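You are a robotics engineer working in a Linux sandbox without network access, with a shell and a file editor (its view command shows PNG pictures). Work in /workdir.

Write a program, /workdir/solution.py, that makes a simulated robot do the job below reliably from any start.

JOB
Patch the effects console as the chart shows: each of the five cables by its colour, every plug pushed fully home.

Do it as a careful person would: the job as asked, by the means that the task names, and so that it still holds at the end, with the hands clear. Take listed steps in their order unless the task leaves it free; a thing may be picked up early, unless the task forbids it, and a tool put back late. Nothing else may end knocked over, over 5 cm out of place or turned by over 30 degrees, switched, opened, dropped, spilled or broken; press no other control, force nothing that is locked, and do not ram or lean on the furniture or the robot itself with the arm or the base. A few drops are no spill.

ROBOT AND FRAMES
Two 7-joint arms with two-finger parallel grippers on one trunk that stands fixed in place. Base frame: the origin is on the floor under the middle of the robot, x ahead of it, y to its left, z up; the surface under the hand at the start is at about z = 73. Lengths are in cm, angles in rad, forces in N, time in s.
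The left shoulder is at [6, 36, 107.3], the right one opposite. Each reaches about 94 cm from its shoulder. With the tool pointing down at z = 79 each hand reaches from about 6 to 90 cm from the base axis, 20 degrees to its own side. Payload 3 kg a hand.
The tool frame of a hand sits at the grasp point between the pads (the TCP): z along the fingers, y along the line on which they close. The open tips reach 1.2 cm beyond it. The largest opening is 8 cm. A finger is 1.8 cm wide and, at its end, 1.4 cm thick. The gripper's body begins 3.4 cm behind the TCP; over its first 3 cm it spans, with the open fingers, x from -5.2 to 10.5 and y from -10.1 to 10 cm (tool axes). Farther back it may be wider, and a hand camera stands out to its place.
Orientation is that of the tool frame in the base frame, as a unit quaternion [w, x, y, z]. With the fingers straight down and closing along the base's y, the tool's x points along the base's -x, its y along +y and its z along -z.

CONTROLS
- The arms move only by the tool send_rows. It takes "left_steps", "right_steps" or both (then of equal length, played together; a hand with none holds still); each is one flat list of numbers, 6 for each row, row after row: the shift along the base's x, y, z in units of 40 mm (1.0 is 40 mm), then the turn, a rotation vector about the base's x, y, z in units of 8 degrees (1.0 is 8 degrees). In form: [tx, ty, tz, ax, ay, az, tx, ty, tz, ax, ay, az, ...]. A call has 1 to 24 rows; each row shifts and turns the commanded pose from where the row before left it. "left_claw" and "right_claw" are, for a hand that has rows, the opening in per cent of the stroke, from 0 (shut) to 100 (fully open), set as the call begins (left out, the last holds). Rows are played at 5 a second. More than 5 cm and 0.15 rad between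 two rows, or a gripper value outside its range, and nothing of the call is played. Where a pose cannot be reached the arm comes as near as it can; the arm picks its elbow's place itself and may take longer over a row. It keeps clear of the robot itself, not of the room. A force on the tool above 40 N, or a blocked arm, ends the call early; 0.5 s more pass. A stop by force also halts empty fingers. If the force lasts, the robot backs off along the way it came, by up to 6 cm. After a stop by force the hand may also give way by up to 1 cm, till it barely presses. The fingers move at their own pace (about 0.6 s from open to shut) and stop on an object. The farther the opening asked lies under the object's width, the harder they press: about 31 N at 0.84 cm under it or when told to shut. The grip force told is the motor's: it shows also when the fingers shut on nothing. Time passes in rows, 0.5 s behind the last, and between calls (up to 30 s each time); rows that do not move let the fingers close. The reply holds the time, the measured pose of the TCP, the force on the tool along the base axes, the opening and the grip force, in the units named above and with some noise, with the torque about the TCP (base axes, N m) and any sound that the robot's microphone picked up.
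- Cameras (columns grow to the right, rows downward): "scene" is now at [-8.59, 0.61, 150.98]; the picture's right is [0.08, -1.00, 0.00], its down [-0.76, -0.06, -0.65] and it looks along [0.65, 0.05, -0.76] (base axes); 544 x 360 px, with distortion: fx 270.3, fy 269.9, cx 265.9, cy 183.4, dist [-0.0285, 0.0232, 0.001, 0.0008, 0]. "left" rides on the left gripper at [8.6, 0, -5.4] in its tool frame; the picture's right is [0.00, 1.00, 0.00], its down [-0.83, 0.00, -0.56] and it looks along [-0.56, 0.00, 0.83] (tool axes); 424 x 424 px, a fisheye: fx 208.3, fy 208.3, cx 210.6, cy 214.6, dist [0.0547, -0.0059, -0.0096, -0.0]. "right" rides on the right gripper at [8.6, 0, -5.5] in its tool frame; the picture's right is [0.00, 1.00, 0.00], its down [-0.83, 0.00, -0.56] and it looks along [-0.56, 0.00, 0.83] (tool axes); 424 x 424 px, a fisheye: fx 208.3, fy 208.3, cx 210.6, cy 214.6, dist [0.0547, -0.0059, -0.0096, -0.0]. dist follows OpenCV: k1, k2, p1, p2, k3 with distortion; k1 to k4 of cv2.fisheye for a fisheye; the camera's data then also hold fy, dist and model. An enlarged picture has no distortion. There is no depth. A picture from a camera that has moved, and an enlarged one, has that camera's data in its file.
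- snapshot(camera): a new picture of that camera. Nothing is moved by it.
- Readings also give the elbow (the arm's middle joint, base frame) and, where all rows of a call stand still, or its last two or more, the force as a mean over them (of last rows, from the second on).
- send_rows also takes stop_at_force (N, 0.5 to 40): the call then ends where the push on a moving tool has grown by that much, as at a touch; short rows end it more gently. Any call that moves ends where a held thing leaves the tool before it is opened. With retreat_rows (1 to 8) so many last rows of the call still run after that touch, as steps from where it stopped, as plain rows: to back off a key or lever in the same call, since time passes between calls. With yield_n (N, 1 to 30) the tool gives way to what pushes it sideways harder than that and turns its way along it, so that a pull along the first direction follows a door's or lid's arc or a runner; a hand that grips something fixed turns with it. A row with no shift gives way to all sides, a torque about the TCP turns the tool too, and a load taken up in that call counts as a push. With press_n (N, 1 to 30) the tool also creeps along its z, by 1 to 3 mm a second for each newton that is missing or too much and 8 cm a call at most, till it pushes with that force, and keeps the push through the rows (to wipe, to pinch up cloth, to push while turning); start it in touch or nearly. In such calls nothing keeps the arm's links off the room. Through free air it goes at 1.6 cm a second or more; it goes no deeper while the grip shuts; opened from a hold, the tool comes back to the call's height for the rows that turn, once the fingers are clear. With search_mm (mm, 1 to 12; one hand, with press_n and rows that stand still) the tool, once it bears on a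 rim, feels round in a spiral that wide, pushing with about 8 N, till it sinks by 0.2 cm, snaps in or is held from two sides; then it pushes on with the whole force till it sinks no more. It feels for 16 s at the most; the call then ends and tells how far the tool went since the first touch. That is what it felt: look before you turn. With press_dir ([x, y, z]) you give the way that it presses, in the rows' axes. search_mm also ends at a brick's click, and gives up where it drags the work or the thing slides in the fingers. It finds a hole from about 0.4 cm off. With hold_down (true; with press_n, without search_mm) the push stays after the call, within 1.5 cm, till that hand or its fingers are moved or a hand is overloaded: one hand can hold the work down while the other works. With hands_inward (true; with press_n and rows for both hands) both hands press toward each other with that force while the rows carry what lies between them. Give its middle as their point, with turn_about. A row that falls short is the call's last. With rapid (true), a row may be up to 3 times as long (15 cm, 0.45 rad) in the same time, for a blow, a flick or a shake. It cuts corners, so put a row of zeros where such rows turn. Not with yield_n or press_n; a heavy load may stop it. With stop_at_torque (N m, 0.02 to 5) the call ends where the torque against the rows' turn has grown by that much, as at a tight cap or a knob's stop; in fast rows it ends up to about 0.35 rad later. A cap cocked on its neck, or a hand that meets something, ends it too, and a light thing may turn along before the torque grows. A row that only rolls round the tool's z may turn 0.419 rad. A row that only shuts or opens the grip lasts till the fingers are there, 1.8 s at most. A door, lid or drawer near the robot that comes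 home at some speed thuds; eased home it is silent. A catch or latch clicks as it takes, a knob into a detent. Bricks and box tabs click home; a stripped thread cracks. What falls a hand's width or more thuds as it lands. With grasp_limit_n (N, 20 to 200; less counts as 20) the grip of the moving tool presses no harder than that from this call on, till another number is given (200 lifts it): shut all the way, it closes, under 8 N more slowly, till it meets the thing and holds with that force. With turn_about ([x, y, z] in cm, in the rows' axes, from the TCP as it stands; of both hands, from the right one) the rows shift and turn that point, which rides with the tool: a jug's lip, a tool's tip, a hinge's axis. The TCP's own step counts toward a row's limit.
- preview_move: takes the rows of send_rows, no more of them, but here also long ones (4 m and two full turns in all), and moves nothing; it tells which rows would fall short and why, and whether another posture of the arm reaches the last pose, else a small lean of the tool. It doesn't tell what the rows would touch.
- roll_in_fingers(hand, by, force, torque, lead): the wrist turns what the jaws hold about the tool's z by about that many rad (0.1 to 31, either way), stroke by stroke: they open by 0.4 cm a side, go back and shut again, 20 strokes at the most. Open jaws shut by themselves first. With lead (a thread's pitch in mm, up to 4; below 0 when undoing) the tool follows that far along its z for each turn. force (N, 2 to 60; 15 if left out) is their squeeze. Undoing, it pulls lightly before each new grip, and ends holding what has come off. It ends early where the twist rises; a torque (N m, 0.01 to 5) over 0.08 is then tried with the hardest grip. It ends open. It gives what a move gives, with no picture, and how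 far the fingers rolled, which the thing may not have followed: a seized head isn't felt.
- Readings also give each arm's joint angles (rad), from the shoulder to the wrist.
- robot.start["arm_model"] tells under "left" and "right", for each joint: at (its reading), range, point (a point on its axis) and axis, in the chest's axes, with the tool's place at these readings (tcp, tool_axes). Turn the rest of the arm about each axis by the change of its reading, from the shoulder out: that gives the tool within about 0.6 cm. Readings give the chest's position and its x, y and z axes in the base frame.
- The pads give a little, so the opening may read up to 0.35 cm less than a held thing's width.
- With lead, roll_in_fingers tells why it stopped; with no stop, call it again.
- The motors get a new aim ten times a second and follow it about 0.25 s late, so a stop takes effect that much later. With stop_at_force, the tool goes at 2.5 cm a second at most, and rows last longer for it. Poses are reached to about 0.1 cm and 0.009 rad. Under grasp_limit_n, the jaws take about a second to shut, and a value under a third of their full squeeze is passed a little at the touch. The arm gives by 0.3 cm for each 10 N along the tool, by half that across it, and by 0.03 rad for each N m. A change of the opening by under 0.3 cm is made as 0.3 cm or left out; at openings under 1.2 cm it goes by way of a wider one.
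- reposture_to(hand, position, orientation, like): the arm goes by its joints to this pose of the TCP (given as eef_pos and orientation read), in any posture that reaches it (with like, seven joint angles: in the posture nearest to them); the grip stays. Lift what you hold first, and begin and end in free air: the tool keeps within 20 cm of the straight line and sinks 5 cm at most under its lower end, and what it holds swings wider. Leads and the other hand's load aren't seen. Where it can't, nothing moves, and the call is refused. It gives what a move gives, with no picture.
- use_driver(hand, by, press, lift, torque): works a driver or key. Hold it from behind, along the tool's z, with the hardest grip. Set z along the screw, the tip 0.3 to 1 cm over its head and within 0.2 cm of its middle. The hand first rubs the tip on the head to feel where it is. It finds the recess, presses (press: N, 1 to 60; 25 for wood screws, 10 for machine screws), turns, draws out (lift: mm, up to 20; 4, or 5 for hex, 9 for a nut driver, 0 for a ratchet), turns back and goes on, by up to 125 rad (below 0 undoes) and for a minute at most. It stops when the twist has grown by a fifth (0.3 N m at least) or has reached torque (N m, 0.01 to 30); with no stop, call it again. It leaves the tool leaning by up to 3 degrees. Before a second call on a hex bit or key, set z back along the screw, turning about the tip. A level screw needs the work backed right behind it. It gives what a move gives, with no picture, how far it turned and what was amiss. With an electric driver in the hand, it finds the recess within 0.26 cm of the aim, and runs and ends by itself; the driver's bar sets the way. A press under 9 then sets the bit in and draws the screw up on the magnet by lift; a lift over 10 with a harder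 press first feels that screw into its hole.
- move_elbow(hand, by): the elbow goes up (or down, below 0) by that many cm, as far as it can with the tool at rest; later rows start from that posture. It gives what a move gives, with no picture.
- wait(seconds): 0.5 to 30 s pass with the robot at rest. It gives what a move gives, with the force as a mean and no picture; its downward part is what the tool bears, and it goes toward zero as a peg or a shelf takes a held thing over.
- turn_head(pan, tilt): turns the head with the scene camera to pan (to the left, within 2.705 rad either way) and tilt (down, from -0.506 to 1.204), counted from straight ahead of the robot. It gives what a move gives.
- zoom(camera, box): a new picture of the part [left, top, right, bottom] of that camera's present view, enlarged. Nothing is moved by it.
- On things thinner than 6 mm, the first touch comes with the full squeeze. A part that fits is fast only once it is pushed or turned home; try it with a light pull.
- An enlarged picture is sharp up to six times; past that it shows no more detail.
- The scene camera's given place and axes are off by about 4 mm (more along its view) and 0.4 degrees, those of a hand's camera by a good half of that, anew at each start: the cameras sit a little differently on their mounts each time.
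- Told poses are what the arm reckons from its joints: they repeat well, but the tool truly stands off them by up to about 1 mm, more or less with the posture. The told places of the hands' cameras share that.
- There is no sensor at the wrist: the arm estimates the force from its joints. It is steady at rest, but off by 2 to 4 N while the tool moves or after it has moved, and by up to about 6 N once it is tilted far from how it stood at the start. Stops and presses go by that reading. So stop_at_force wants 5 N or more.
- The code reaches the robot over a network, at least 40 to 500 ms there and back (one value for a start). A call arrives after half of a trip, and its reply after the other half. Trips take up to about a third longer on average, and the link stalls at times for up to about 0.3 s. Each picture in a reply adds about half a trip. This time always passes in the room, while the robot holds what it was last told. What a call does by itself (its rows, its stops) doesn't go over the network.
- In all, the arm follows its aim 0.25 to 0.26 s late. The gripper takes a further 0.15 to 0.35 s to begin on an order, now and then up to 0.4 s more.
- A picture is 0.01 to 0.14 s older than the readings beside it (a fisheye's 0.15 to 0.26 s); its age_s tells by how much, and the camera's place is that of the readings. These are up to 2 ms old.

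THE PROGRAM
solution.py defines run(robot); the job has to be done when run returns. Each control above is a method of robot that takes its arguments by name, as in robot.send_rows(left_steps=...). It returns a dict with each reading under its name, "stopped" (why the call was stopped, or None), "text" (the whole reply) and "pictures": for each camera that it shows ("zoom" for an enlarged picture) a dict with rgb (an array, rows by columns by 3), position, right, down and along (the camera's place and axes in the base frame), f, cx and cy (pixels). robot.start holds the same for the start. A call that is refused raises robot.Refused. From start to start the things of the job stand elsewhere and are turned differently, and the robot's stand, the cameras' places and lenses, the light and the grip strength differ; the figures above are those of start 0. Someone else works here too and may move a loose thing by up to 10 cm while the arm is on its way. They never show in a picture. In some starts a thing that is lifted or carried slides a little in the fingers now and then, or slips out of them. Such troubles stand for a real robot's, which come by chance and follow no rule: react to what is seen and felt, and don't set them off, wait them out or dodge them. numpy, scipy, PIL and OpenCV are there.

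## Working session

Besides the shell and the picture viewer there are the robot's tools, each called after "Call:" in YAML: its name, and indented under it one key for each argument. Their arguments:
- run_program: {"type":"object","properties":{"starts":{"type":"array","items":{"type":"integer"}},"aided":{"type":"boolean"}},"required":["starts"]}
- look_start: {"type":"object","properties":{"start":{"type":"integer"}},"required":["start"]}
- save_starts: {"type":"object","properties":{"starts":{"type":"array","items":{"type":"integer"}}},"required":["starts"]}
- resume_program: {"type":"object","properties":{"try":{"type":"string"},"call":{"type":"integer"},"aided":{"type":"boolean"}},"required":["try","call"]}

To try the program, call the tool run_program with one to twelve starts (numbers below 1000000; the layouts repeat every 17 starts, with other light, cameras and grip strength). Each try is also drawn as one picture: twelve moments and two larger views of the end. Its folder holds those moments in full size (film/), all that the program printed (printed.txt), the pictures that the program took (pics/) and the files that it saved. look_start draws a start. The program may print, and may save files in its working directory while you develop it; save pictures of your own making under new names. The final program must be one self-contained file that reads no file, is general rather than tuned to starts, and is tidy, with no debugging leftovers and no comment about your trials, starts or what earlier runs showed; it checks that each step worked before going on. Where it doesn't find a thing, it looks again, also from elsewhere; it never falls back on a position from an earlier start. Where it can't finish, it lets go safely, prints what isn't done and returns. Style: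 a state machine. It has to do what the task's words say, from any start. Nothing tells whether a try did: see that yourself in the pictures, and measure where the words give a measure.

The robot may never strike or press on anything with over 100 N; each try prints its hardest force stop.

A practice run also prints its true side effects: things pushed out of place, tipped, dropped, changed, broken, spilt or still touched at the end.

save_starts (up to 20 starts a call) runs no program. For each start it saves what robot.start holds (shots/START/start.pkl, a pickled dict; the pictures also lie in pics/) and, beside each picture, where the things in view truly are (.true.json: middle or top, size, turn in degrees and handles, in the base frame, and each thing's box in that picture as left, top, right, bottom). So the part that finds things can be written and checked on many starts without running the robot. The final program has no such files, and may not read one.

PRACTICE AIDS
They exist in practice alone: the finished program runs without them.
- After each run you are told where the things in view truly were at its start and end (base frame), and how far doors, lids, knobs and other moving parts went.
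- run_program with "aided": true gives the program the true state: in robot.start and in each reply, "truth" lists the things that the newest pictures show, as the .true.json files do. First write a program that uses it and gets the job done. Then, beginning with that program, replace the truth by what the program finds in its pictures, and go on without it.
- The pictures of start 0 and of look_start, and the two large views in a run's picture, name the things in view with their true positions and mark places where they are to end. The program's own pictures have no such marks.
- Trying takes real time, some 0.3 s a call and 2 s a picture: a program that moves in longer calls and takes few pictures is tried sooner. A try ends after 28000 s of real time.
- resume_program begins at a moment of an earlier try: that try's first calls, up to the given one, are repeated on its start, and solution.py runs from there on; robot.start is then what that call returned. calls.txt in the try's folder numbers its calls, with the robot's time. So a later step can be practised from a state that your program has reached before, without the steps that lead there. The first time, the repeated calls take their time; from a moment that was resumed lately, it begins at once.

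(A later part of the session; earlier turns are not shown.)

```bash
cd /workdir; cat src/c_table* src/d_held*
```

```text
# ------------------------------------------------------------------- seeing plugs and cables

@dataclass(frozen=True, eq=False)
class Plug:
    colour: str
    centre: np.ndarray
    heading: float
    score: float

    def point(self, along):
        return self.centre + np.asarray(along, float)[..., None] * unit(self.heading)


def tint(rgb):
    red, green, blue = np.moveaxis(np.log(rgb + 8), -1, 0)
    return np.stack([red - green, blue - green, np.log(rgb.mean(-1) + 8)], -1)


def expected_tint(colour, wood):
    """A colour's tint against the given wood, in a picture that may be overexposed."""
    red, blue, brightness = np.moveaxis(np.exp(wood + np.float32(TINTS[colour])), -1, 0)
    rgb = np.stack([red, np.ones_like(red), blue], -1)
    return tint(np.minimum(rgb * (brightness / rgb.mean(-1))[..., None] - 8, 255)) - wood


def likeness(tints, colour, wood):
    """From 0 to 1: how much tints, taken against the wood's, look like a cable's."""
    weights = np.array([1, 1, 1 if colour == "white" else 0.25], np.float32)
    own, tints = expected_tint(colour, wood) * weights, tints * weights
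    strength = np.maximum(np.linalg.norm(own, axis=-1), 0.15)
    share = np.sum(tints * own, -1) / strength ** 2
    stray = np.linalg.norm(tints - share[..., None] * own, axis=-1) / strength
    return ramp(share, 0.3, 0.65) * ramp(stray / np.maximum(share, 0.3), 0.7, 0.4)


def console_hides(camera, console, points):
    """Which points have the console between them and the camera."""
    def in_frame(places):
        return np.stack([*console.local(places), places[..., 2]], -1)

    eye = in_frame(camera.position)
    rays = in_frame(points) - eye + 1e-9
    low = (np.array([-CONSOLE_HALF_WIDTH - 0.4, -CONSOLE_DEPTH - 0.4, TABLE]) - eye) / rays
    high = (np.array([CONSOLE_HALF_WIDTH + 0.4, 0.3, CONSOLE_TOP + 0.2]) - eye) / rays
    return np.minimum(low, high).max(-1) < np.minimum(np.maximum(low, high).min(-1), 1)


class TopView:
    """Pictures of the table redrawn as seen from above, with maps of what lies where."""
    STEP = 0.125

    def __init__(self, cameras, console, u_range, d_range):
        self.console, self.cameras = console, cameras
        self.us, self.ds = span(*u_range, self.STEP), span(*d_range, self.STEP)
        u, d = np.meshgrid(self.us, self.ds)
        self.points = console.point(u, d, TABLE + PLUG_RADIUS)
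        tints, wood = np.zeros((2, *self.points.shape), np.float32)
        best, self.wood = np.zeros(u.shape), np.zeros(3)
        for camera in cameras:
            hidden = console_hides(camera, console, self.points) | (d < WALL_D + 1)
            margin = camera.margin(self.points) * ~(hidden | camera.behind_fingers(self.points))
            if (margin > 0).any():
                own = tint(camera.sample(self.points))
                self.wood = np.median(own[margin > 0], 0)
                tints[margin > best] = own[margin > best] - self.wood
                wood[margin > best] = self.wood
                best = np.maximum(best, margin)
        self.seen = best > 0

        # Tints are taken against the wood nearby, which evens out shadows and glare.
        small = np.clip(tints[::4, ::4] * 90 + 140.5, 0, 255).astype(np.uint8)
        nearby = (cv2.medianBlur(small, 17).astype(np.float32) - 140) / 90
        nearby = cv2.resize(nearby, u.shape[::-1]) * self.seen[..., None]
        self.tints = tints - nearby
        self.colours = {colour: likeness(self.tints, colour, wood + nearby) for colour in TINTS}
        self.coloured = np.max(list(self.colours.values()), 0)
        self.dark = ramp(self.tints[..., 2], -0.55, -0.95) * (1 - self.coloured)
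        self.grey = ramp(self.tints[..., 1] - self.tints[..., 0], 0.15, 0.35) * (1 - self.coloured)
        self.clutter = blur(np.maximum(self.coloured, np.maximum(self.dark, self.grey)), 1.0)

    def at(self, image, points):
        u, d = self.console.local(points)
        return look_up(np.asarray(image, np.float32), (u - self.us[0]) / self.STEP,
                       (d - self.ds[0]) / self.STEP, cv2.BORDER_CONSTANT)

    def other_cables(self, colour):
        others = np.max([image for name, image in self.colours.items() if name != colour], 0)
        return blur(np.maximum(others - self.colours[colour], 0), 1.0)

    def plug_score(self, colour, bands, headings):
        """How much it looks as if plugs lay with their black band there, heading that way."""
        centres = bands - BAND_MIDDLE * unit(headings)

        def mean(image, ahead, left):
            return self.at(image, lay_out(centres, headings, patch(ahead, left))).mean(-1)

        own = self.colours[colour]
        front = mean(own, span(-1.0, 1.2, 0.44), span(-0.5, 0.5, 0.25))
        rear = mean(own, span(-3.5, -2.45, 0.35), span(-0.45, 0.45, 0.225))
        band = mean(self.dark, span(-2.03, -1.37, 0.22), span(-0.5, 0.5, 0.25))
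        pin = mean(self.grey - own, span(1.9, 3.5, 0.32), [-0.15, 0.15])
        tail = mean(own, span(-4.8, -3.8, 0.5), [-0.15, 0.15])
        beside = mean(own, span(-3.0, 1.2, 0.6), [-0.85, 0.85])
        return (0.35 * front + 0.2 * rear + 0.25 * band + 0.12 * pin + 0.08 * tail
                - 0.15 * beside) * ramp(np.minimum(np.minimum(front, rear), band), 0.0, 0.2)

    def find_plugs(self, colour, seated_bands=()):
        """The plugs of one colour that lie on the table, the clearest first."""
        own = self.colours[colour]
        promise = blur(self.dark, 0.35 / self.STEP) * blur(own, 0.9 / self.STEP)
        peaks = (promise == cv2.dilate(promise, np.ones((7, 7)))) & (promise > 0.025)
        spots = self.points[peaks][np.argsort(-promise[peaks])[:12]]
        plugs = []
        for band in spots:
            heading = 0.0
            for shifts, turns in ((span(-0.3, 0.3, 0.3), span(-180, 170, 10)),
                                  (span(-0.3, 0.3, 0.1), span(-9, 9, 3)),
                                  (span(-0.09, 0.09, 0.03), span(-2, 2, 1))):
                x, y, turn = combinations(shifts, shifts, turns * DEGREE)
                bands = band + np.stack([x, y, 0 * x], 1)
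                scores = self.plug_score(colour, bands, heading + turn)
                top = scores > scores.max() - 0.004
                top &= np.abs(turn - turn[scores.argmax()]) < 11 * DEGREE
                band, heading = bands[top].mean(0), wrap(heading + turn[top].mean())
            centre = band - BAND_MIDDLE * unit(heading)
            plugs.append(Plug(colour, centre, heading, float(scores.max())))
        taken = [camera.cast(band, self.points[0, 0], UP)
                 for camera in self.cameras for band in seated_bands]
        kept = []
        for plug in sorted(plugs, key=lambda plug: -plug.score):
            band = plug.point(BAND_MIDDLE)
            if plug.score > 0.45 and all(apart(band, other) > 0.9 for other in taken):
                kept.append(plug)
                taken.append(band)
        return kept

    def follow_cable(self, plug, length):
        """Places along the plug's cable from its rear on, 1 cm apart, also under other cables."""
        own = blur(np.maximum(self.colours[plug.colour], 0.4 * self.coloured), 1.0)
        places = np.array([[plug.point(PLUG_REAR)]])
        headings, bends, scores = np.array([plug.heading]), np.zeros(1), np.zeros(1)
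        for _ in range(length):
            parent, bend = combinations(np.arange(len(scores)), span(-28, 28, 4) * DEGREE)
            heading = headings[parent] + bend
            on_cable = self.at(own, lay_out(places[parent, -1], heading,
                                            patch([-1, -0.67, -0.33], [-0.08, 0.08]))).mean(-1)
            scores = scores[parent] + on_cable - 0.5 * bend ** 2 - 2 * (bend - bends[parent]) ** 2
            place = places[parent, -1] - unit(heading)
            order = np.argsort(-scores)
            cells = np.round(np.c_[place[:, :2] / 0.08, heading / (5 * DEGREE)])[order]
            keep = order[np.sort(np.unique(cells, axis=0, return_index=True)[1])[:120]]
            places = np.hstack([places[parent], place[:, None]])[keep]
            headings, bends, scores = heading[keep], bend[keep], scores[keep]
        return places[0]

    def whole_cable(self, plugs):
        """Places along a cable from its one plug to the other."""
        there, back = (self.follow_cable(plug, CABLE_LENGTH // 2 + 5) for plug in plugs)
        i, j = combinations(np.arange(len(there)), np.arange(len(back)))
        joint = np.argmin(apart(there[i], back[j]) + 0.3 * np.abs(i + j - CABLE_LENGTH))
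        return np.vstack([there[:i[joint]], back[j[joint]::-1]])

    def twist(self, left, right, paths):
        """By how many half turns two cables are wound round each other.

        Their paths go from the left plug to the right one. A positive twist is undone by lifting
        a plug over to the right.
        """
        on_top = blur(self.colours[left] - self.colours[right], 1.0)
        starts, steps = paths[left][:-1, None], np.diff(paths[left], axis=0)[:, None]
        offsets, other_steps = paths[right][:-1] - starts, np.diff(paths[right], axis=0)
        sines = np.cross(steps, other_steps)[..., 2] + 1e-9
        share, other_share = (np.cross(offsets, s)[..., 2] / sines for s in (other_steps, steps))
        crossing = np.maximum(np.abs(share - 0.5), np.abs(other_share - 0.5)) < 0.5
        leads = self.at(on_top, starts + np.clip(share, 0, 1)[..., None] * steps)
        self.last = list((starts + share[..., None] * steps)[crossing])
        return int(np.sign(leads * sines)[crossing].sum())


def plug_edges(reach):
    """Pairs of points on either side of a plug's edges, as (along, left, up) from its band."""
    def ring(along, radius, angles):
        along, radius, angles = np.broadcast_arrays(along, radius, np.multiply(angles, DEGREE))
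        return np.stack([along - BAND_MIDDLE, radius * np.sin(angles),
                         radius * np.cos(angles)], -1)

    def across(along, radius, step):
        arc = span(-50, 50, 12.5)
        return [ring(along - step, radius, arc), ring(along + step, radius, arc)]

    def outline(alongs, radii):
        sides = np.repeat([-84, 84], len(alongs))
        alongs, radii = np.tile(alongs, 2), np.tile(radii, 2)
        return [ring(alongs, radii - 0.6 * reach, sides), ring(alongs, radii + 0.6 * reach, sides)]

    return {"band": np.hstack([across(PLUG_BAND[0], 0.69, reach),
                               across(PLUG_BAND[1], 0.69, -reach)]),
            "rings": np.hstack([[across(along, 0.31, side * 0.2)[0], across(along, 0.31, 0)[0]]
                                for along in PLUG_RINGS for side in (-1, 1)]),
            "collar": np.array(across(PLUG_COLLAR, 0.67, 1.5 * reach)),
            "rear": np.array(outline([-4.0, -3.75, -3.5, -3.15, -2.95, -2.75],
                                     [0.485, 0.545, 0.61, 0.67, 0.67, 0.67])),
            "front": np.array(outline([0.7, 0.9, 1.1, 2.7, 3.0, 3.3], [0.67] * 3 + [0.31] * 3))}


@dataclass(frozen=True, eq=False)
class HeldPlug:
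    """A plug as seen between the fingers."""
    colour: str
    centre: np.ndarray
    heading: float
    pitch: float

    def point(self, along):
        return self.centre + along * (np.cos(self.pitch) * unit(self.heading)
                                      + np.sin(self.pitch) * UP)


def fit_held_plug(camera, centre, heading, wood):
    """The plug between the fingers, looked for around its expected pose, or None."""
    smooth = blur(camera.rgb, 0.8)
    colours = np.log(np.maximum(smooth - 0.6 * np.percentile(smooth.max(-1), 0.5), 0) + 8)
    value = colours.max(-1)
    expected = centre + BAND_MIDDLE * unit(heading)
    sight = (expected - camera.position) / np.linalg.norm(expected - camera.position)
    directions = np.array([unit(heading), unit(heading + np.pi / 2), sight])

    def contrasts(poses, reach):
        turns = Rotation.from_euler("yz", poses[:, 3:] * [-1, 1] + [0, heading]).as_matrix()
        bands = expected + poses[:, :3] @ directions
        found = {}
        for name, pairs in plug_edges(reach).items():
            points = bands[:, None, None] + np.einsum("nij,pkj->npki", turns, pairs)
            if name in ("band", "rings"):
                step = -np.diff(camera.sample(points, value), axis=1)[:, 0]
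            else:
                step = np.diff(camera.sample(points, colours), axis=1)[:, 0]
                step = np.linalg.norm(step, axis=-1)
            found[name] = np.tanh(step / {"rings": 0.4, "band": 1.2}.get(name, 0.6)).mean(-1)
        return found

    def rate(around, reach, *grids):
        steps = np.stack(combinations(*[span(-limit, limit, step) for limit, step in grids]), 1)
        poses = around + steps * [1, 1, 1, DEGREE, DEGREE]
        found = contrasts(poses, reach)
        scores = (2 * found["band"] + found["rear"] + 0.7 * found["collar"] + 0.5 * found["front"]
                  + 0.6 * found["rings"] - 0.1 * poses[:, 2] ** 2 - 0.3 * np.abs(poses[:, 3]))
        return poses, scores, found

    def refine(pose):
        for grids in ((0.09, (0.2, 0.05), (0.05, 0.05), (0.6, 0.15), (30, 1.5), (0, 1)),
                      (0.05, (0.04, 0.02), (0.04, 0.02), (0.2, 0.1), (2, 1), (2, 1)),
                      (0.04, (0.02, 0.01), (0.01, 0.01), (0.12, 0.04), (1.2, 0.4), (0.5, 0.5))):
            poses, scores, found = rate(pose, *grids)
            best = scores.argmax()
            pose = poses[best]
        return scores[best], pose, {name: values[best] for name, values in found.items()}

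    # A pose is (along, left, away from the camera, pitch, yaw); a grid is (limit, step).
    poses, scores, _ = rate(np.zeros(5), 0.14, (1.8, 0.1), (0.56, 0.08), (0.7, 0.7), (0, 1), (0, 1))
    first = poses[scores.argmax()]
    second = poses[np.argmax(scores * (np.abs(poses[:, 0] - first[0]) > 0.35))]
    _, pose, found = max(refine(first), refine(second), key=lambda fit: fit[0])
    fit_held_plug.last = (pose, found)
    if found["band"] < 0.24 or found["rear"] < 0.15:
        return None

    plug = HeldPlug("", expected + pose[:3] @ directions, heading + pose[4], pose[3])
    boot = np.array([plug.point(along) + up * UP + left * directions[1]
                     for along in span(-1.6, -0.8, 0.1)
                     for up, left in ((0.6, 0), (0.45, -0.4), (0.45, 0.4))])
    own = np.median(tint(camera.sample(boot)), 0) - wood
    colour = min(TINTS, key=lambda name: np.linalg.norm((own - expected_tint(name, wood))[:2]))
    return replace(plug, colour=colour, centre=plug.point(-BAND_MIDDLE))
```

```bash
cd /workdir; cat src/e_arm* src/f_plan*
```

```text
# ---------------------------------------------------------------------------- moving the arms

SIDES = {"left": 1, "right": -1}
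FINGERS_DOWN = Rotation.from_rotvec([0, np.pi, 0])
REST_POSTURE = [-0.27, -0.55, 0.0, 2.59, 0.0, 1.1, -0.27]
STIFFNESS = 67.0
SNAG_FORCE = 10.0
PLUG_BELOW = 0.75       # how far a held plug's axis lies below the grasp point
ON_THE_RIM = 2.1        # a pin that is held up farther than this from home has missed its hole
FINGER_THICKNESS = 1.45
# The lowest parts of a hand above its fingers, as (ahead, left, up) from the grasp point.
HAND_UNDERSIDE = np.array([(*p, 3.4) for p in patch(span(-3.2, 3.2, 1.6), span(-10.1, 10.1, 1.01))]
                          + [(*p, 3.4) for p in patch([5.2], [-1.3, 0, 1.3])]
                          + [(*p, 4.3) for p in patch([-11, -9, -7.5], [-2, 0, 2])])


class Hindered(Exception):
    """A move did not get where it was to go."""


class OutOfReach(Hindered):
    """Nothing was in the way, but the arm could not take up the pose."""


@dataclass(frozen=True, eq=False)
class Pose:
    """A hand's grasp point, the way that it faces and how far it leans back from upright."""
    position: np.ndarray
    heading: float
    tilt: float

    @property
    def frame(self):
        return Rotation.from_euler("yz", [-self.tilt, self.heading])

    def shifted(self, offset):
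        return replace(self, position=self.position + offset)

    def at(self, z):
        return replace(self, position=at_height(self.position, z))

    def drawn_back(self, distance):
        """Up to that much nearer to the robot, but not so near that the arm has to fold up."""
        return self.shifted([-np.clip(self.position[0] - 50, 0, distance), 0, 0])


def fingertip_drop(tilt):
    """How far the fingers reach below the grasp point."""
    return 1.2 * np.cos(tilt) + 0.9 * np.abs(np.sin(tilt))


class Link:
    """The robot, with its latest readings and the sounds heard so far."""

    def __init__(self, robot):
        self.robot, self.readings, self.snaps = robot, robot.start, 0

    def call(self, control, **arguments):
        reply = getattr(self.robot, control)(**arguments)
        self.snaps += "snap" in str(reply.get("heard"))
        if "left_eef_pos" in reply:
            self.readings = reply
        return reply

    def snapshot(self, camera, shift=0.0):
        return Camera(self.call("snapshot", camera=camera)["pictures"][camera], shift)

    def zoom(self, camera, box, shift=0.0):
        return Camera(self.call("zoom", camera=camera, box=box)["pictures"]["zoom"], shift)


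class Hand:
    def __init__(self, link, name):
        self.link, self.name, self.side = link, name, SIDES[name]
        self.shoulder = np.array([6, 36 * self.side, 107.3])
        self.rest = Pose(np.array([42, 46 * self.side, 108.0]), 0.0, 0.0)

    def reading(self, name):
        return self.link.readings.get(f"{self.name}_{name}")

    def bearing(self, position):
        x, y, _ = position - self.shoulder
        return np.arctan2(y, x)

    @property
    def rotation(self):
        return Rotation.from_quat(np.roll(self.reading("orientation"), -1))

    @property
    def pose(self):
        position = np.array(self.reading("eef_pos"))
        x, y, z = self.rotation.apply([-1, 0, 0])
        by_wrist = self.bearing(position) + self.side * self.reading("joint angles")[-1]
        return Pose(position, by_wrist + wrap(np.arctan2(y, x) - by_wrist), np.arcsin(z))

    @property
    def force(self):
        return np.array(self.reading("mean force") or self.reading("contact_force"))

    @property
    def twist(self):
        return self.reading("ft_torque")[2]

    @property
    def width(self):
        return self.reading("width")

    @property
    def rests(self):
        return np.linalg.norm(self.pose.position - self.rest.position) < 1

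    def within_wrist_range(self, pose):
        """The pose with its heading counted so that the wrist can turn there."""
        middle = self.bearing(pose.position) - self.side * 49 * DEGREE
        return replace(pose, heading=middle + wrap(pose.heading - middle))

    def stretch(self, pose):
        """How far the wrist is from the shoulder."""
        axis = pose.frame.apply(UP)
        to_wrist = pose.position + 20.7 * axis - self.shoulder
        along = to_wrist @ axis
        return np.hypot(along, np.linalg.norm(to_wrist - along * axis) - 8.8)

    def reaches(self, pose):
        """Whether the arm can take up the pose, and rise from it past the shoulder's height."""
        return self.stretch(pose) < 68.5 and self.stretch(pose.at(self.shoulder[2] - 22)) > 24

    def send(self, rows, opening=None, **options):
        """Plays rows of (shift, turn) and tells why they were stopped, if they were."""
        scale = np.repeat([1 / 4.0, 1 / (8 * DEGREE)], 3)
        if opening is not None:
            options[f"{self.name}_claw"] = float(opening / 8.0 * 100)
        for first in range(0, len(rows), 24):
            steps = np.array(rows[first:first + 24]) * scale
            options[f"{self.name}_steps"] = steps.ravel().tolist()
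            stopped = self.link.call("send_rows", **options)["stopped"]
            if stopped:
                return stopped
        return None

    def rows_through(self, poses, step):
        rows, start, rotation = [], self.pose, self.rotation
        for pose in map(self.within_wrist_range, poses):
            shift, turn, lean = (pose.position - start.position, pose.heading - start.heading,
                                 pose.tilt - start.tilt)
            count = int(max(np.linalg.norm(shift) / step,
                            np.hypot(turn, lean) / min(0.05 * step, 0.12))) + 1
            for share in np.arange(1, count + 1) / count:
                following = Pose(pose.position, start.heading + share * turn,
                                 start.tilt + share * lean).frame * FINGERS_DOWN
                rows.append(np.r_[shift / count, (following * rotation.inv()).as_rotvec()])
                rotation = following
            start = pose
        return rows + [np.zeros(6)]

    def move(self, *poses, step=4.0, opening=None, **options):
        """Goes through the poses at `step` cm a row."""
        for _ in range(3):
            stopped = self.send(self.rows_through(poses, step), opening, **options)
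            if stopped:
                raise Hindered(stopped)
            if np.linalg.norm(self.pose.position - poses[-1].position) < 0.4:
                return
            poses = poses[-1:]
        raise OutOfReach(f"the {self.name} hand does not reach {np.round(poses[-1].position)}")

    def move_warily(self, *poses, opening=None):
        """A move that ends at once where a cable holds the hand back."""
        self.move(*poses, step=2.0, opening=opening, stop_at_force=SNAG_FORCE)

    def feel_toward(self, pose, force):
        """Goes slowly toward the pose till it touches, and tells how far it stayed off."""
        self.send(self.rows_through([pose], 0.3), stop_at_force=force)
        return np.linalg.norm(self.pose.position - pose.position)

    def nudge(self, shift):
        """A small step of the aim, under load too, with a pause to read the force."""
        stopped = self.send([np.r_[shift, 0, 0, 0], np.zeros(6), np.zeros(6)])
        if stopped:
            raise Hindered(stopped)

    def bear_down(self, force, ahead):
        """Presses on what lies just below, without pulling at it; tells whether that went well."""
        try:
            self.nudge(np.zeros(3))
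            idle = self.force
            for _ in range(12):
                pull, load = (self.force - idle) @ ahead, (self.force - idle)[2]
                if load > force - 3:
                    break
                down = min(0.18 if load < 3 else 0.35, 2 * (force - load) / STIFFNESS)
                self.nudge(-down * UP - 0.5 * (0.2 * load - pull) / STIFFNESS * ahead)
        except Hindered:
            return False
        return True

    def set_opening(self, opening):
        self.send([np.zeros(6)], opening)

    def go_to_rest(self):
        """Goes out of the head camera's view and sets the elbow upright, for it tends to drift."""
        if not self.rests:
            high = self.pose.drawn_back(3).at(max(self.pose.position[2], CONSOLE_TOP + 8))
            with contextlib.suppress(OutOfReach):
                self.move(high, high.drawn_back(4).shifted(5 * UP), self.rest)
        if not self.rests or abs(self.reading("joint angles")[2]) > 0.12:
            self.link.call("reposture_to", hand=self.name, position=self.rest.position.tolist(),
                           orientation=[0, 0, 1, 0], like=REST_POSTURE)

    def snapshot(self):
        return self.link.snapshot(self.name)

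    def zoom_on_grip(self):
        """A close look at what the fingers hold and at what lies just ahead of it."""
        start = self.link.robot.start
        tool = Rotation.from_quat(np.roll(start[f"{self.name}_orientation"], -1))
        picture = start["pictures"][self.name]
        aim = start[f"{self.name}_eef_pos"] + tool.apply([-1, 0, 1])
        column, row = Camera(picture).project(aim)
        half = 0.3 * picture["f"]
        box = [column - half, row - 1.15 * half, column + half, row + 0.85 * half]
        return self.link.zoom(self.name, [int(edge) for edge in box])


class Insertion:
    """Pushes a plug into its socket by feel.

    The pin has hardly any play, and a few newtons from the side wedge it. So the hand gives way
    to such forces, and rocks the plug when it gets stiff. A plug that is not in its hole yet is
    led along the line through the place `line`.
    """

    def __init__(self, hand, helper, console, home, line=None):
        self.hand, self.helper, self.home, self.line = hand, helper, home, line
        self.inward, self.right = console.inward, console.right
        self.idle_force, self.idle_twist, self.load = hand.force, hand.twist, helper.force[2]
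        self.snaps, self.yaw = hand.link.snaps, 0.0

    @property
    def snapped(self):
        return self.hand.link.snaps > self.snaps

    @property
    def short(self):
        return (self.home.position - self.hand.pose.position) @ self.inward

    @property
    def outside(self):
        return self.line is not None and self.short > ON_THE_RIM

    @property
    def unbraced(self):
        return self.helper.force[2] < self.load - 15

    @property
    def disturbed(self):
        """Whether the console has got away from the helping hand, or the plug from its line."""
        offset = self.hand.pose.position - self.home.position
        return self.unbraced or np.hypot(offset @ self.right, offset[2]) > 0.55

    @property
    def force(self):
        return self.hand.force - self.idle_force

    @property
    def push(self):
        return -self.force @ self.inward

    def advance(self, until, most_force):
        """Goes on to the snap or till that far short of home, unless something goes amiss."""
        progress, stalled = self.short, 0
        for count in range(55):
            push, short = self.push, self.short
            if self.snapped or short < until or self.disturbed or (push > 9 and self.outside):
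                return
            if short < progress - 0.12:
                progress, stalled = short, 0
            rows = [np.zeros(6)]
            if push > 15:
                stalled += 1
                rows = self.rocking(min(0.1 + 0.12 * stalled, 0.45), 1.1 * count)
            forward = (0.25 if push < 7 and short > 1 else 0.14 if push < 16
                       else 0.1 if push < most_force + min(0.2 * stalled, 4) else 0.0)
            rows[0] += self.steering() + np.r_[forward * self.inward, 0, 0, 0]
            self.play(rows)

    def steering(self):
        """Keeps to the line that leads to the hole, and gives way once the pin is in it."""
        if self.outside and self.push < 4:
            offset = 0.4 * (self.line - self.hand.pose.position)
            return np.r_[offset - (offset @ self.inward) * self.inward, 0, 0, 0]
        right, up = np.clip([self.force @ self.right, self.force[2]], -6, 6) * [0.028, 0.04]
        twist = np.clip(self.hand.twist - self.idle_twist, -0.3, 0.3)
        turn = np.clip(self.yaw + 2 * DEGREE * twist, -2 * DEGREE, 2 * DEGREE) - self.yaw
        self.yaw += turn
        return np.r_[right * self.right + up * UP, turn * UP]

    def rocking(self, size, angle):
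        """Rows that swing the aim to four sides, roll it both ways and end where they began."""
        aims = [np.zeros(6)]
        for share, way, roll in ((1, 0, 3.5), (1, 180, 3.5), (0.8, 90, -3.5), (0.8, 270, -3.5)):
            way, roll = angle + way * DEGREE, roll * DEGREE
            offset = size * share * (0.7 * np.cos(way) * self.right + np.sin(way) * UP)
            aims.append(np.r_[offset + roll * PLUG_BELOW * self.right, roll * self.inward])
        return list(np.diff([*aims, np.zeros(6)], axis=0))

    def play(self, rows):
        """A stop by force only takes the load off, so the next step can follow on from it."""
        self.hand.send([*rows, np.zeros(6), np.zeros(6)])

    def ease_off(self):
        for _ in range(4):
            if np.linalg.norm(self.force) > 5:
                self.play([np.r_[self.force / 36, 0, 0, 0]])

    def withdraw(self):
        for _ in range(20):
            if self.short < PIN_LENGTH + 0.5:
                self.play([self.steering() - np.r_[0.35 * self.inward, 0, 0, 0]])


# --------------------------------------------------------------------------- planning a move

TILTS = np.array([10, 4, 18]) * DEGREE
GRIP_BEHIND = 1.3
CARRY_Z = SOCKET_Z + 2.6


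@dataclass(frozen=True, eq=False)
class Grasp:
    hand: Hand
    pose: Pose
    opening: float
    behind: float               # how far behind the plug's middle
    draw_back: float = 0.0      # how far to pull the plug out from under another cable

    @property
    def on_cable(self):
        return self.behind > -PLUG_REAR


@dataclass(frozen=True, eq=False)
class Task:
    """A plug to be put into a socket or, with no socket, to be laid down near `spot`."""
    plug: Plug
    socket: int = None
    spot: tuple = None


class Table:
    """What a survey has shown: the console, the plugs in its sockets and those lying about."""

    def __init__(self, view, chart, seats):
        self.view, self.console, self.chart, self.seats = view, view.console, chart, seats
        self.open_sockets = {colour: [index for index in pair if index not in seats]
                             for colour, pair in chart.items()}
        self.plugs = {}
        for colour, sockets in self.open_sockets.items():
            found = view.find_plugs(colour, self.seated_bands()) if sockets else []
            self.plugs[colour] = sorted(found[:len(sockets)], key=self.u)

    def seated_bands(self):
        return [self.console.socket(index, PLUG_TIP - PIN_LENGTH - BAND_MIDDLE + gap) + 0.6 * UP
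                for index, gap in self.seats.items()]

    def u(self, plug):
        return float(self.console.local(plug.point(-GRIP_BEHIND))[0])

    def d(self, plug):
        return float(self.console.local(plug.point(-GRIP_BEHIND))[1])

    def lies_beside(self, plug):
        return self.d(plug) < 4 and abs(self.u(plug)) > CONSOLE_HALF_WIDTH

    def middle(self, colour):
        seated = [SOCKET_U[index] for index in self.chart[colour] if index in self.seats]
        return np.mean(seated + [self.u(plug) for plug in self.plugs[colour]])

    def missing(self):
        return [colour for colour, sockets in self.open_sockets.items()
                if len(self.plugs[colour]) < len(sockets)]

    def hand_is_clear(self, pose, opening):
        """Whether a hand there keeps off the console, its plugs, the chart and the wall."""
        fingers = [(*p, -1.2) for p in patch([-0.9, 0.9], np.array([-1, 1]) * (opening / 2 + 2.0))]
        points = pose.position + pose.frame.apply(np.vstack([HAND_UNDERSIDE, fingers]))
        (u, d), z = self.console.local(points), points[:, 2]
        hits = (self.console.distance(points) < 0.8) & (z < CONSOLE_TOP + 0.5)
        hits |= d < np.where(np.abs(u) < CONSOLE_HALF_WIDTH + 2, CHART_D, WALL_D) + 1.5
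        for index, gap in self.seats.items():
            hits |= ((np.abs(u - SOCKET_U[index]) < 1.2) & (d < 6.2 + gap)
                     & (z < SOCKET_Z + PLUG_RADIUS + 0.15))
        return not hits.any()

    def home_pose(self, socket, behind, tilt):
        position = self.console.socket(socket, PLUG_TIP - PIN_LENGTH + behind) + PLUG_BELOW * UP
        return Pose(position, self.console.heading, tilt)

    # Choosing what to do next.

    def waiting_cables(self, previous):
        """In their turn: one is finished before another is begun, from the middle outward."""
        return sorted((colour for colour, plugs in self.plugs.items() if plugs),
                      key=lambda colour: (colour in self.missing(), len(self.open_sockets[colour]),
                                          colour != previous, abs(self.middle(colour))))

    def tasks_to_clear(self, plugs, side, limit):
        """The next move, if any, toward having these plugs beyond a limit, still in their order."""
        tasks = []
        for plug in sorted(plugs, key=lambda plug: side * self.u(plug)):
            if self.d(plug) > 2 and side * self.u(plug) < limit:
                tasks = [Task(plug, spot=(side * (limit + 2), np.clip(self.d(plug), 12, 16)))]
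                limit += 6.5
        return tasks

    def path(self, colour):
        """Places along as much of a cable as lies on the table, from left to right."""
        plugs = self.plugs[colour]
        if len(plugs) == 2:
            return self.view.whole_cable(plugs)
        path = self.view.follow_cable(plugs[0], CABLE_LENGTH // 2)
        return path if self.u(plugs[0]) < self.middle(colour) else path[::-1]

    def tasks_to_untangle(self):
        """The next move, if any, toward parting two cables that are wound together."""
        loose = sorted((colour for colour, plugs in self.plugs.items()
                        if plugs and colour not in self.missing()), key=self.middle)
        paths = {colour: self.path(colour) for colour in loose}
        for left, right in itertools.combinations(loose, 2):
            inner = self.plugs[left][-1], self.plugs[right][0]
            if (self.u(inner[0]) < self.middle(left) or self.u(inner[1]) > self.middle(right)
                    or any(map(self.lies_beside, inner))):
                continue
            twist = self.view.twist(left, right, paths)
            if twist != 0 and twist % 2 == (self.u(inner[0]) > self.u(inner[1])):
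                side = np.sign(twist)
                mover, other = sorted(inner, key=lambda plug: side * self.u(plug))
                edge = side * self.u(other)
                beyond = [plug for plugs in self.plugs.values() for plug in plugs
                          if side * self.u(plug) > edge]
                spot = (side * (edge + 5.5), np.clip(self.d(other), 12, 16))
                return (self.tasks_to_clear(beyond, side, edge + 4.5 + 5.5 * min(abs(twist), 2))
                        or [Task(mover, spot=spot)])
        return []

    def tasks_to_make_room(self, colour):
        """Moves for other plugs that lie where this cable is to hang."""
        tasks = []
        for side, socket in zip((-1, 1), self.chart[colour]):
            others = [plug for other, plugs in self.plugs.items() for plug in plugs
                      if side * (self.middle(other) - self.middle(colour)) > 0]
            tasks += self.tasks_to_clear(others, side, side * SOCKET_U[socket] + 6.0)
        return tasks

    def tasks_for(self, colour):
        """What may be done next for this cable, the most fitting first."""
        plugs, sockets = self.plugs[colour], self.open_sockets[colour]
        beside = [plug for plug in plugs if self.lies_beside(plug)]
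        if beside:
            return [Task(plug, spot=(self.u(plug), 12.0))
                    for plug in sorted(beside, key=lambda plug: abs(self.u(plug)))]
        if len(plugs) == 1:
            socket = min(sockets, key=lambda index: abs(SOCKET_U[index] - self.u(plugs[0])))
            return [Task(plugs[0], socket)]
        # The plug that moves away from its partner goes first, so that the cable is not twisted.
        spreads = [self.u(plugs[1]) - SOCKET_U[sockets[0]], SOCKET_U[sockets[1]] - self.u(plugs[0])]
        return [Task(plugs[k], sockets[k]) for k in np.argsort(spreads)[::-1]
                if spreads[k] >= min(max(spreads), 9)]

    def halfway(self, task):
        """A move that brings a plug nearer when it cannot go into its socket in one go."""
        u = self.u(task.plug)
        way = np.clip(u, *(SOCKET_U[task.socket] + [-18, 18])) - u
        return Task(task.plug, spot=(u + np.clip(way, -8, 8), 14.0))

    # Choosing where to take hold and where to lay down.

    def ways_to_hold(self, view, plug, by_cable):
        """(cost, place, heading, opening, behind, half the width between the fingers)."""
        for behind, turn, room in itertools.product(span(0.5, 2.5, 0.4), span(-36, 36, 12) * DEGREE,
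                                                    (1.5, 0.9)):
            width = 2 * PLUG_RADIUS / np.cos(turn) + 1.8 * abs(np.tan(turn))
            cost = abs(behind - GRIP_BEHIND) + 4 * abs(turn) + (1.5 - room)
            yield cost, plug.point(-behind), plug.heading + turn, width + room, behind, width / 2
        if not by_cable:
            return
        path = view.follow_cable(plug, 13)
        for back, turn in itertools.product(range(1, 12), (0, -25 * DEGREE, 25 * DEGREE)):
            x, y, _ = path[back - 1] - path[back + 1]
            if view.at(view.colours[plug.colour], path[back - 1:back + 2]).min() > 0.5:
                width = 0.5 / np.cos(turn) + 1.8 * abs(np.tan(turn))
                cost = 6 + 0.4 * abs(back - 2) + 4 * abs(turn)
                yield (cost, path[back], np.arctan2(y, x) + turn, width + 1.4, back - PLUG_REAR,
                       width / 2)

    def plan_grasp(self, view, task, hands, failures, crowding):
        """The best way to take the task's plug, or None.

        The fingers never close around a cable of another colour; how much else may lie under
        them is given by `crowding`.
        """
        def total_cost(way):
            return way[0] + 3 * sum(np.exp(-apart(way[1], place) ** 2) for place in failures)

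        plug, foreign = task.plug, view.other_cables(task.plug.colour)
        beside_pin = lay_out(plug.centre, plug.heading, patch(span(0, 4, 0.2), [-1, 1]))
        draw_back = 4.5 * (view.at(foreign, beside_pin).max() > 0.5)
        goal_u = task.spot[0] if task.socket is None else SOCKET_U[task.socket] + 4
        hands = sorted(hands, key=lambda hand: hand.side * goal_u)
        in_the_way = view.clutter + ~view.seen
        for way in sorted(self.ways_to_hold(view, plug, task.socket is None), key=total_cost):
            _, place, heading, opening, behind, half_width = way
            if total_cost(way) > 7 and task.socket is not None:
                return None

            def most(image, ahead, inner):
                beside = np.linspace(half_width + inner, opening / 2 + FINGER_THICKNESS + 0.1, 12)
                footprint = patch(span(-1, ahead, 0.2), np.r_[beside, -beside])
                return view.at(image, lay_out(place, heading, footprint)).max()

            if most(in_the_way, 1.0, 0.45) > crowding or most(foreign, 1.8, 0.1) > 0.4:
                continue
            for tilt, hand in itertools.product(TILTS, hands):
                clearance = 0.08 if behind > -PLUG_REAR else 0.16
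                pose = Pose(place, heading, tilt).at(TABLE + clearance + fingertip_drop(tilt))
                goal = pose if task.socket is None else self.home_pose(task.socket, behind, tilt)
                if hand.reaches(pose) and hand.reaches(goal) and self.hand_is_clear(pose, opening):
                    return Grasp(hand, pose, opening, behind, draw_back)
        return None

    def plan_laying(self, plug, grasp, spot):
        """The hand's pose that lays the plug on a free place near the spot, beside its partner."""
        u, d = combinations(spot[0] + span(-14, 14, 1), span(9, 25, 1))
        places = self.console.point(u, d, TABLE + PLUG_RADIUS)
        headings = np.full(len(u), self.console.heading)
        others = np.maximum(self.view.clutter - 0.8 * self.view.colours[plug.colour], 0)
        shortfall = (spot[0] - u) * np.sign(round(spot[0] - self.u(plug)))
        cost = np.abs(u - spot[0]) + 2 * np.maximum(shortfall - 1, 0) + 0.5 * np.abs(d - spot[1])
        for weight, area in ((40, patch(span(-3, 5.5, 0.5), span(-3.2, 3.2, 0.4))),
                             (100, patch(span(-1.5, 2.1, 0.3), span(-3, 3, 0.3))),
                             (60, patch(span(-3, 5.5, 0.25), span(-0.8, 0.8, 0.4)))):
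            cost += weight * self.view.at(others, lay_out(places, headings, area)).mean(-1)

        # A loose partner may have been dragged toward where the hand is now.
        hand_u = self.console.local(grasp.hand.pose.position)[0]
        partners = [(self.u(other), np.clip(self.u(other), hand_u - 16, hand_u + 16), 4.5)
                    for other in self.plugs[plug.colour] if other is not plug]
        for index in set(self.chart[plug.colour]) & set(self.seats):
            partners.append((SOCKET_U[index], SOCKET_U[index], 6.0))
            slack = (CABLE_LENGTH - 7 - max(grasp.behind, -PLUG_REAR)
                     - np.hypot(u - SOCKET_U[index], d + grasp.behind - 5))
            cost += 20 * np.maximum(-slack, 0)
        for was_at, is_at, least in partners:
            cost += 4 * np.maximum(least - (u - is_at) * np.sign(self.u(plug) - was_at), 0)
        for best in np.argsort(cost):
            position = self.console.point(u[best], d[best] + grasp.behind - GRIP_BEHIND,
                                          grasp.pose.position[2] + 0.05)
            pose = Pose(position, self.console.heading, grasp.pose.tilt)
            if grasp.hand.reaches(pose) and self.hand_is_clear(pose, 2.4):
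                return pose
        return grasp.pose

    def plan_braces(self, hand, socket):
        """Poses in which that hand can hold the console down, clear of the one at the socket."""
        for tilt, d in ((18 * DEGREE, -2.3), (32 * DEGREE, -1.9)):
            for spacing in span(22, 44, 2):
                u = np.clip(SOCKET_U[socket] - hand.side * spacing, -23.5, 23.5)
                pose = Pose(self.console.point(u, d, CONSOLE_TOP + fingertip_drop(tilt)),
                            self.console.heading, tilt)
                if abs(u - SOCKET_U[socket]) > 21 and hand.reaches(pose):
                    yield pose
                    break
```

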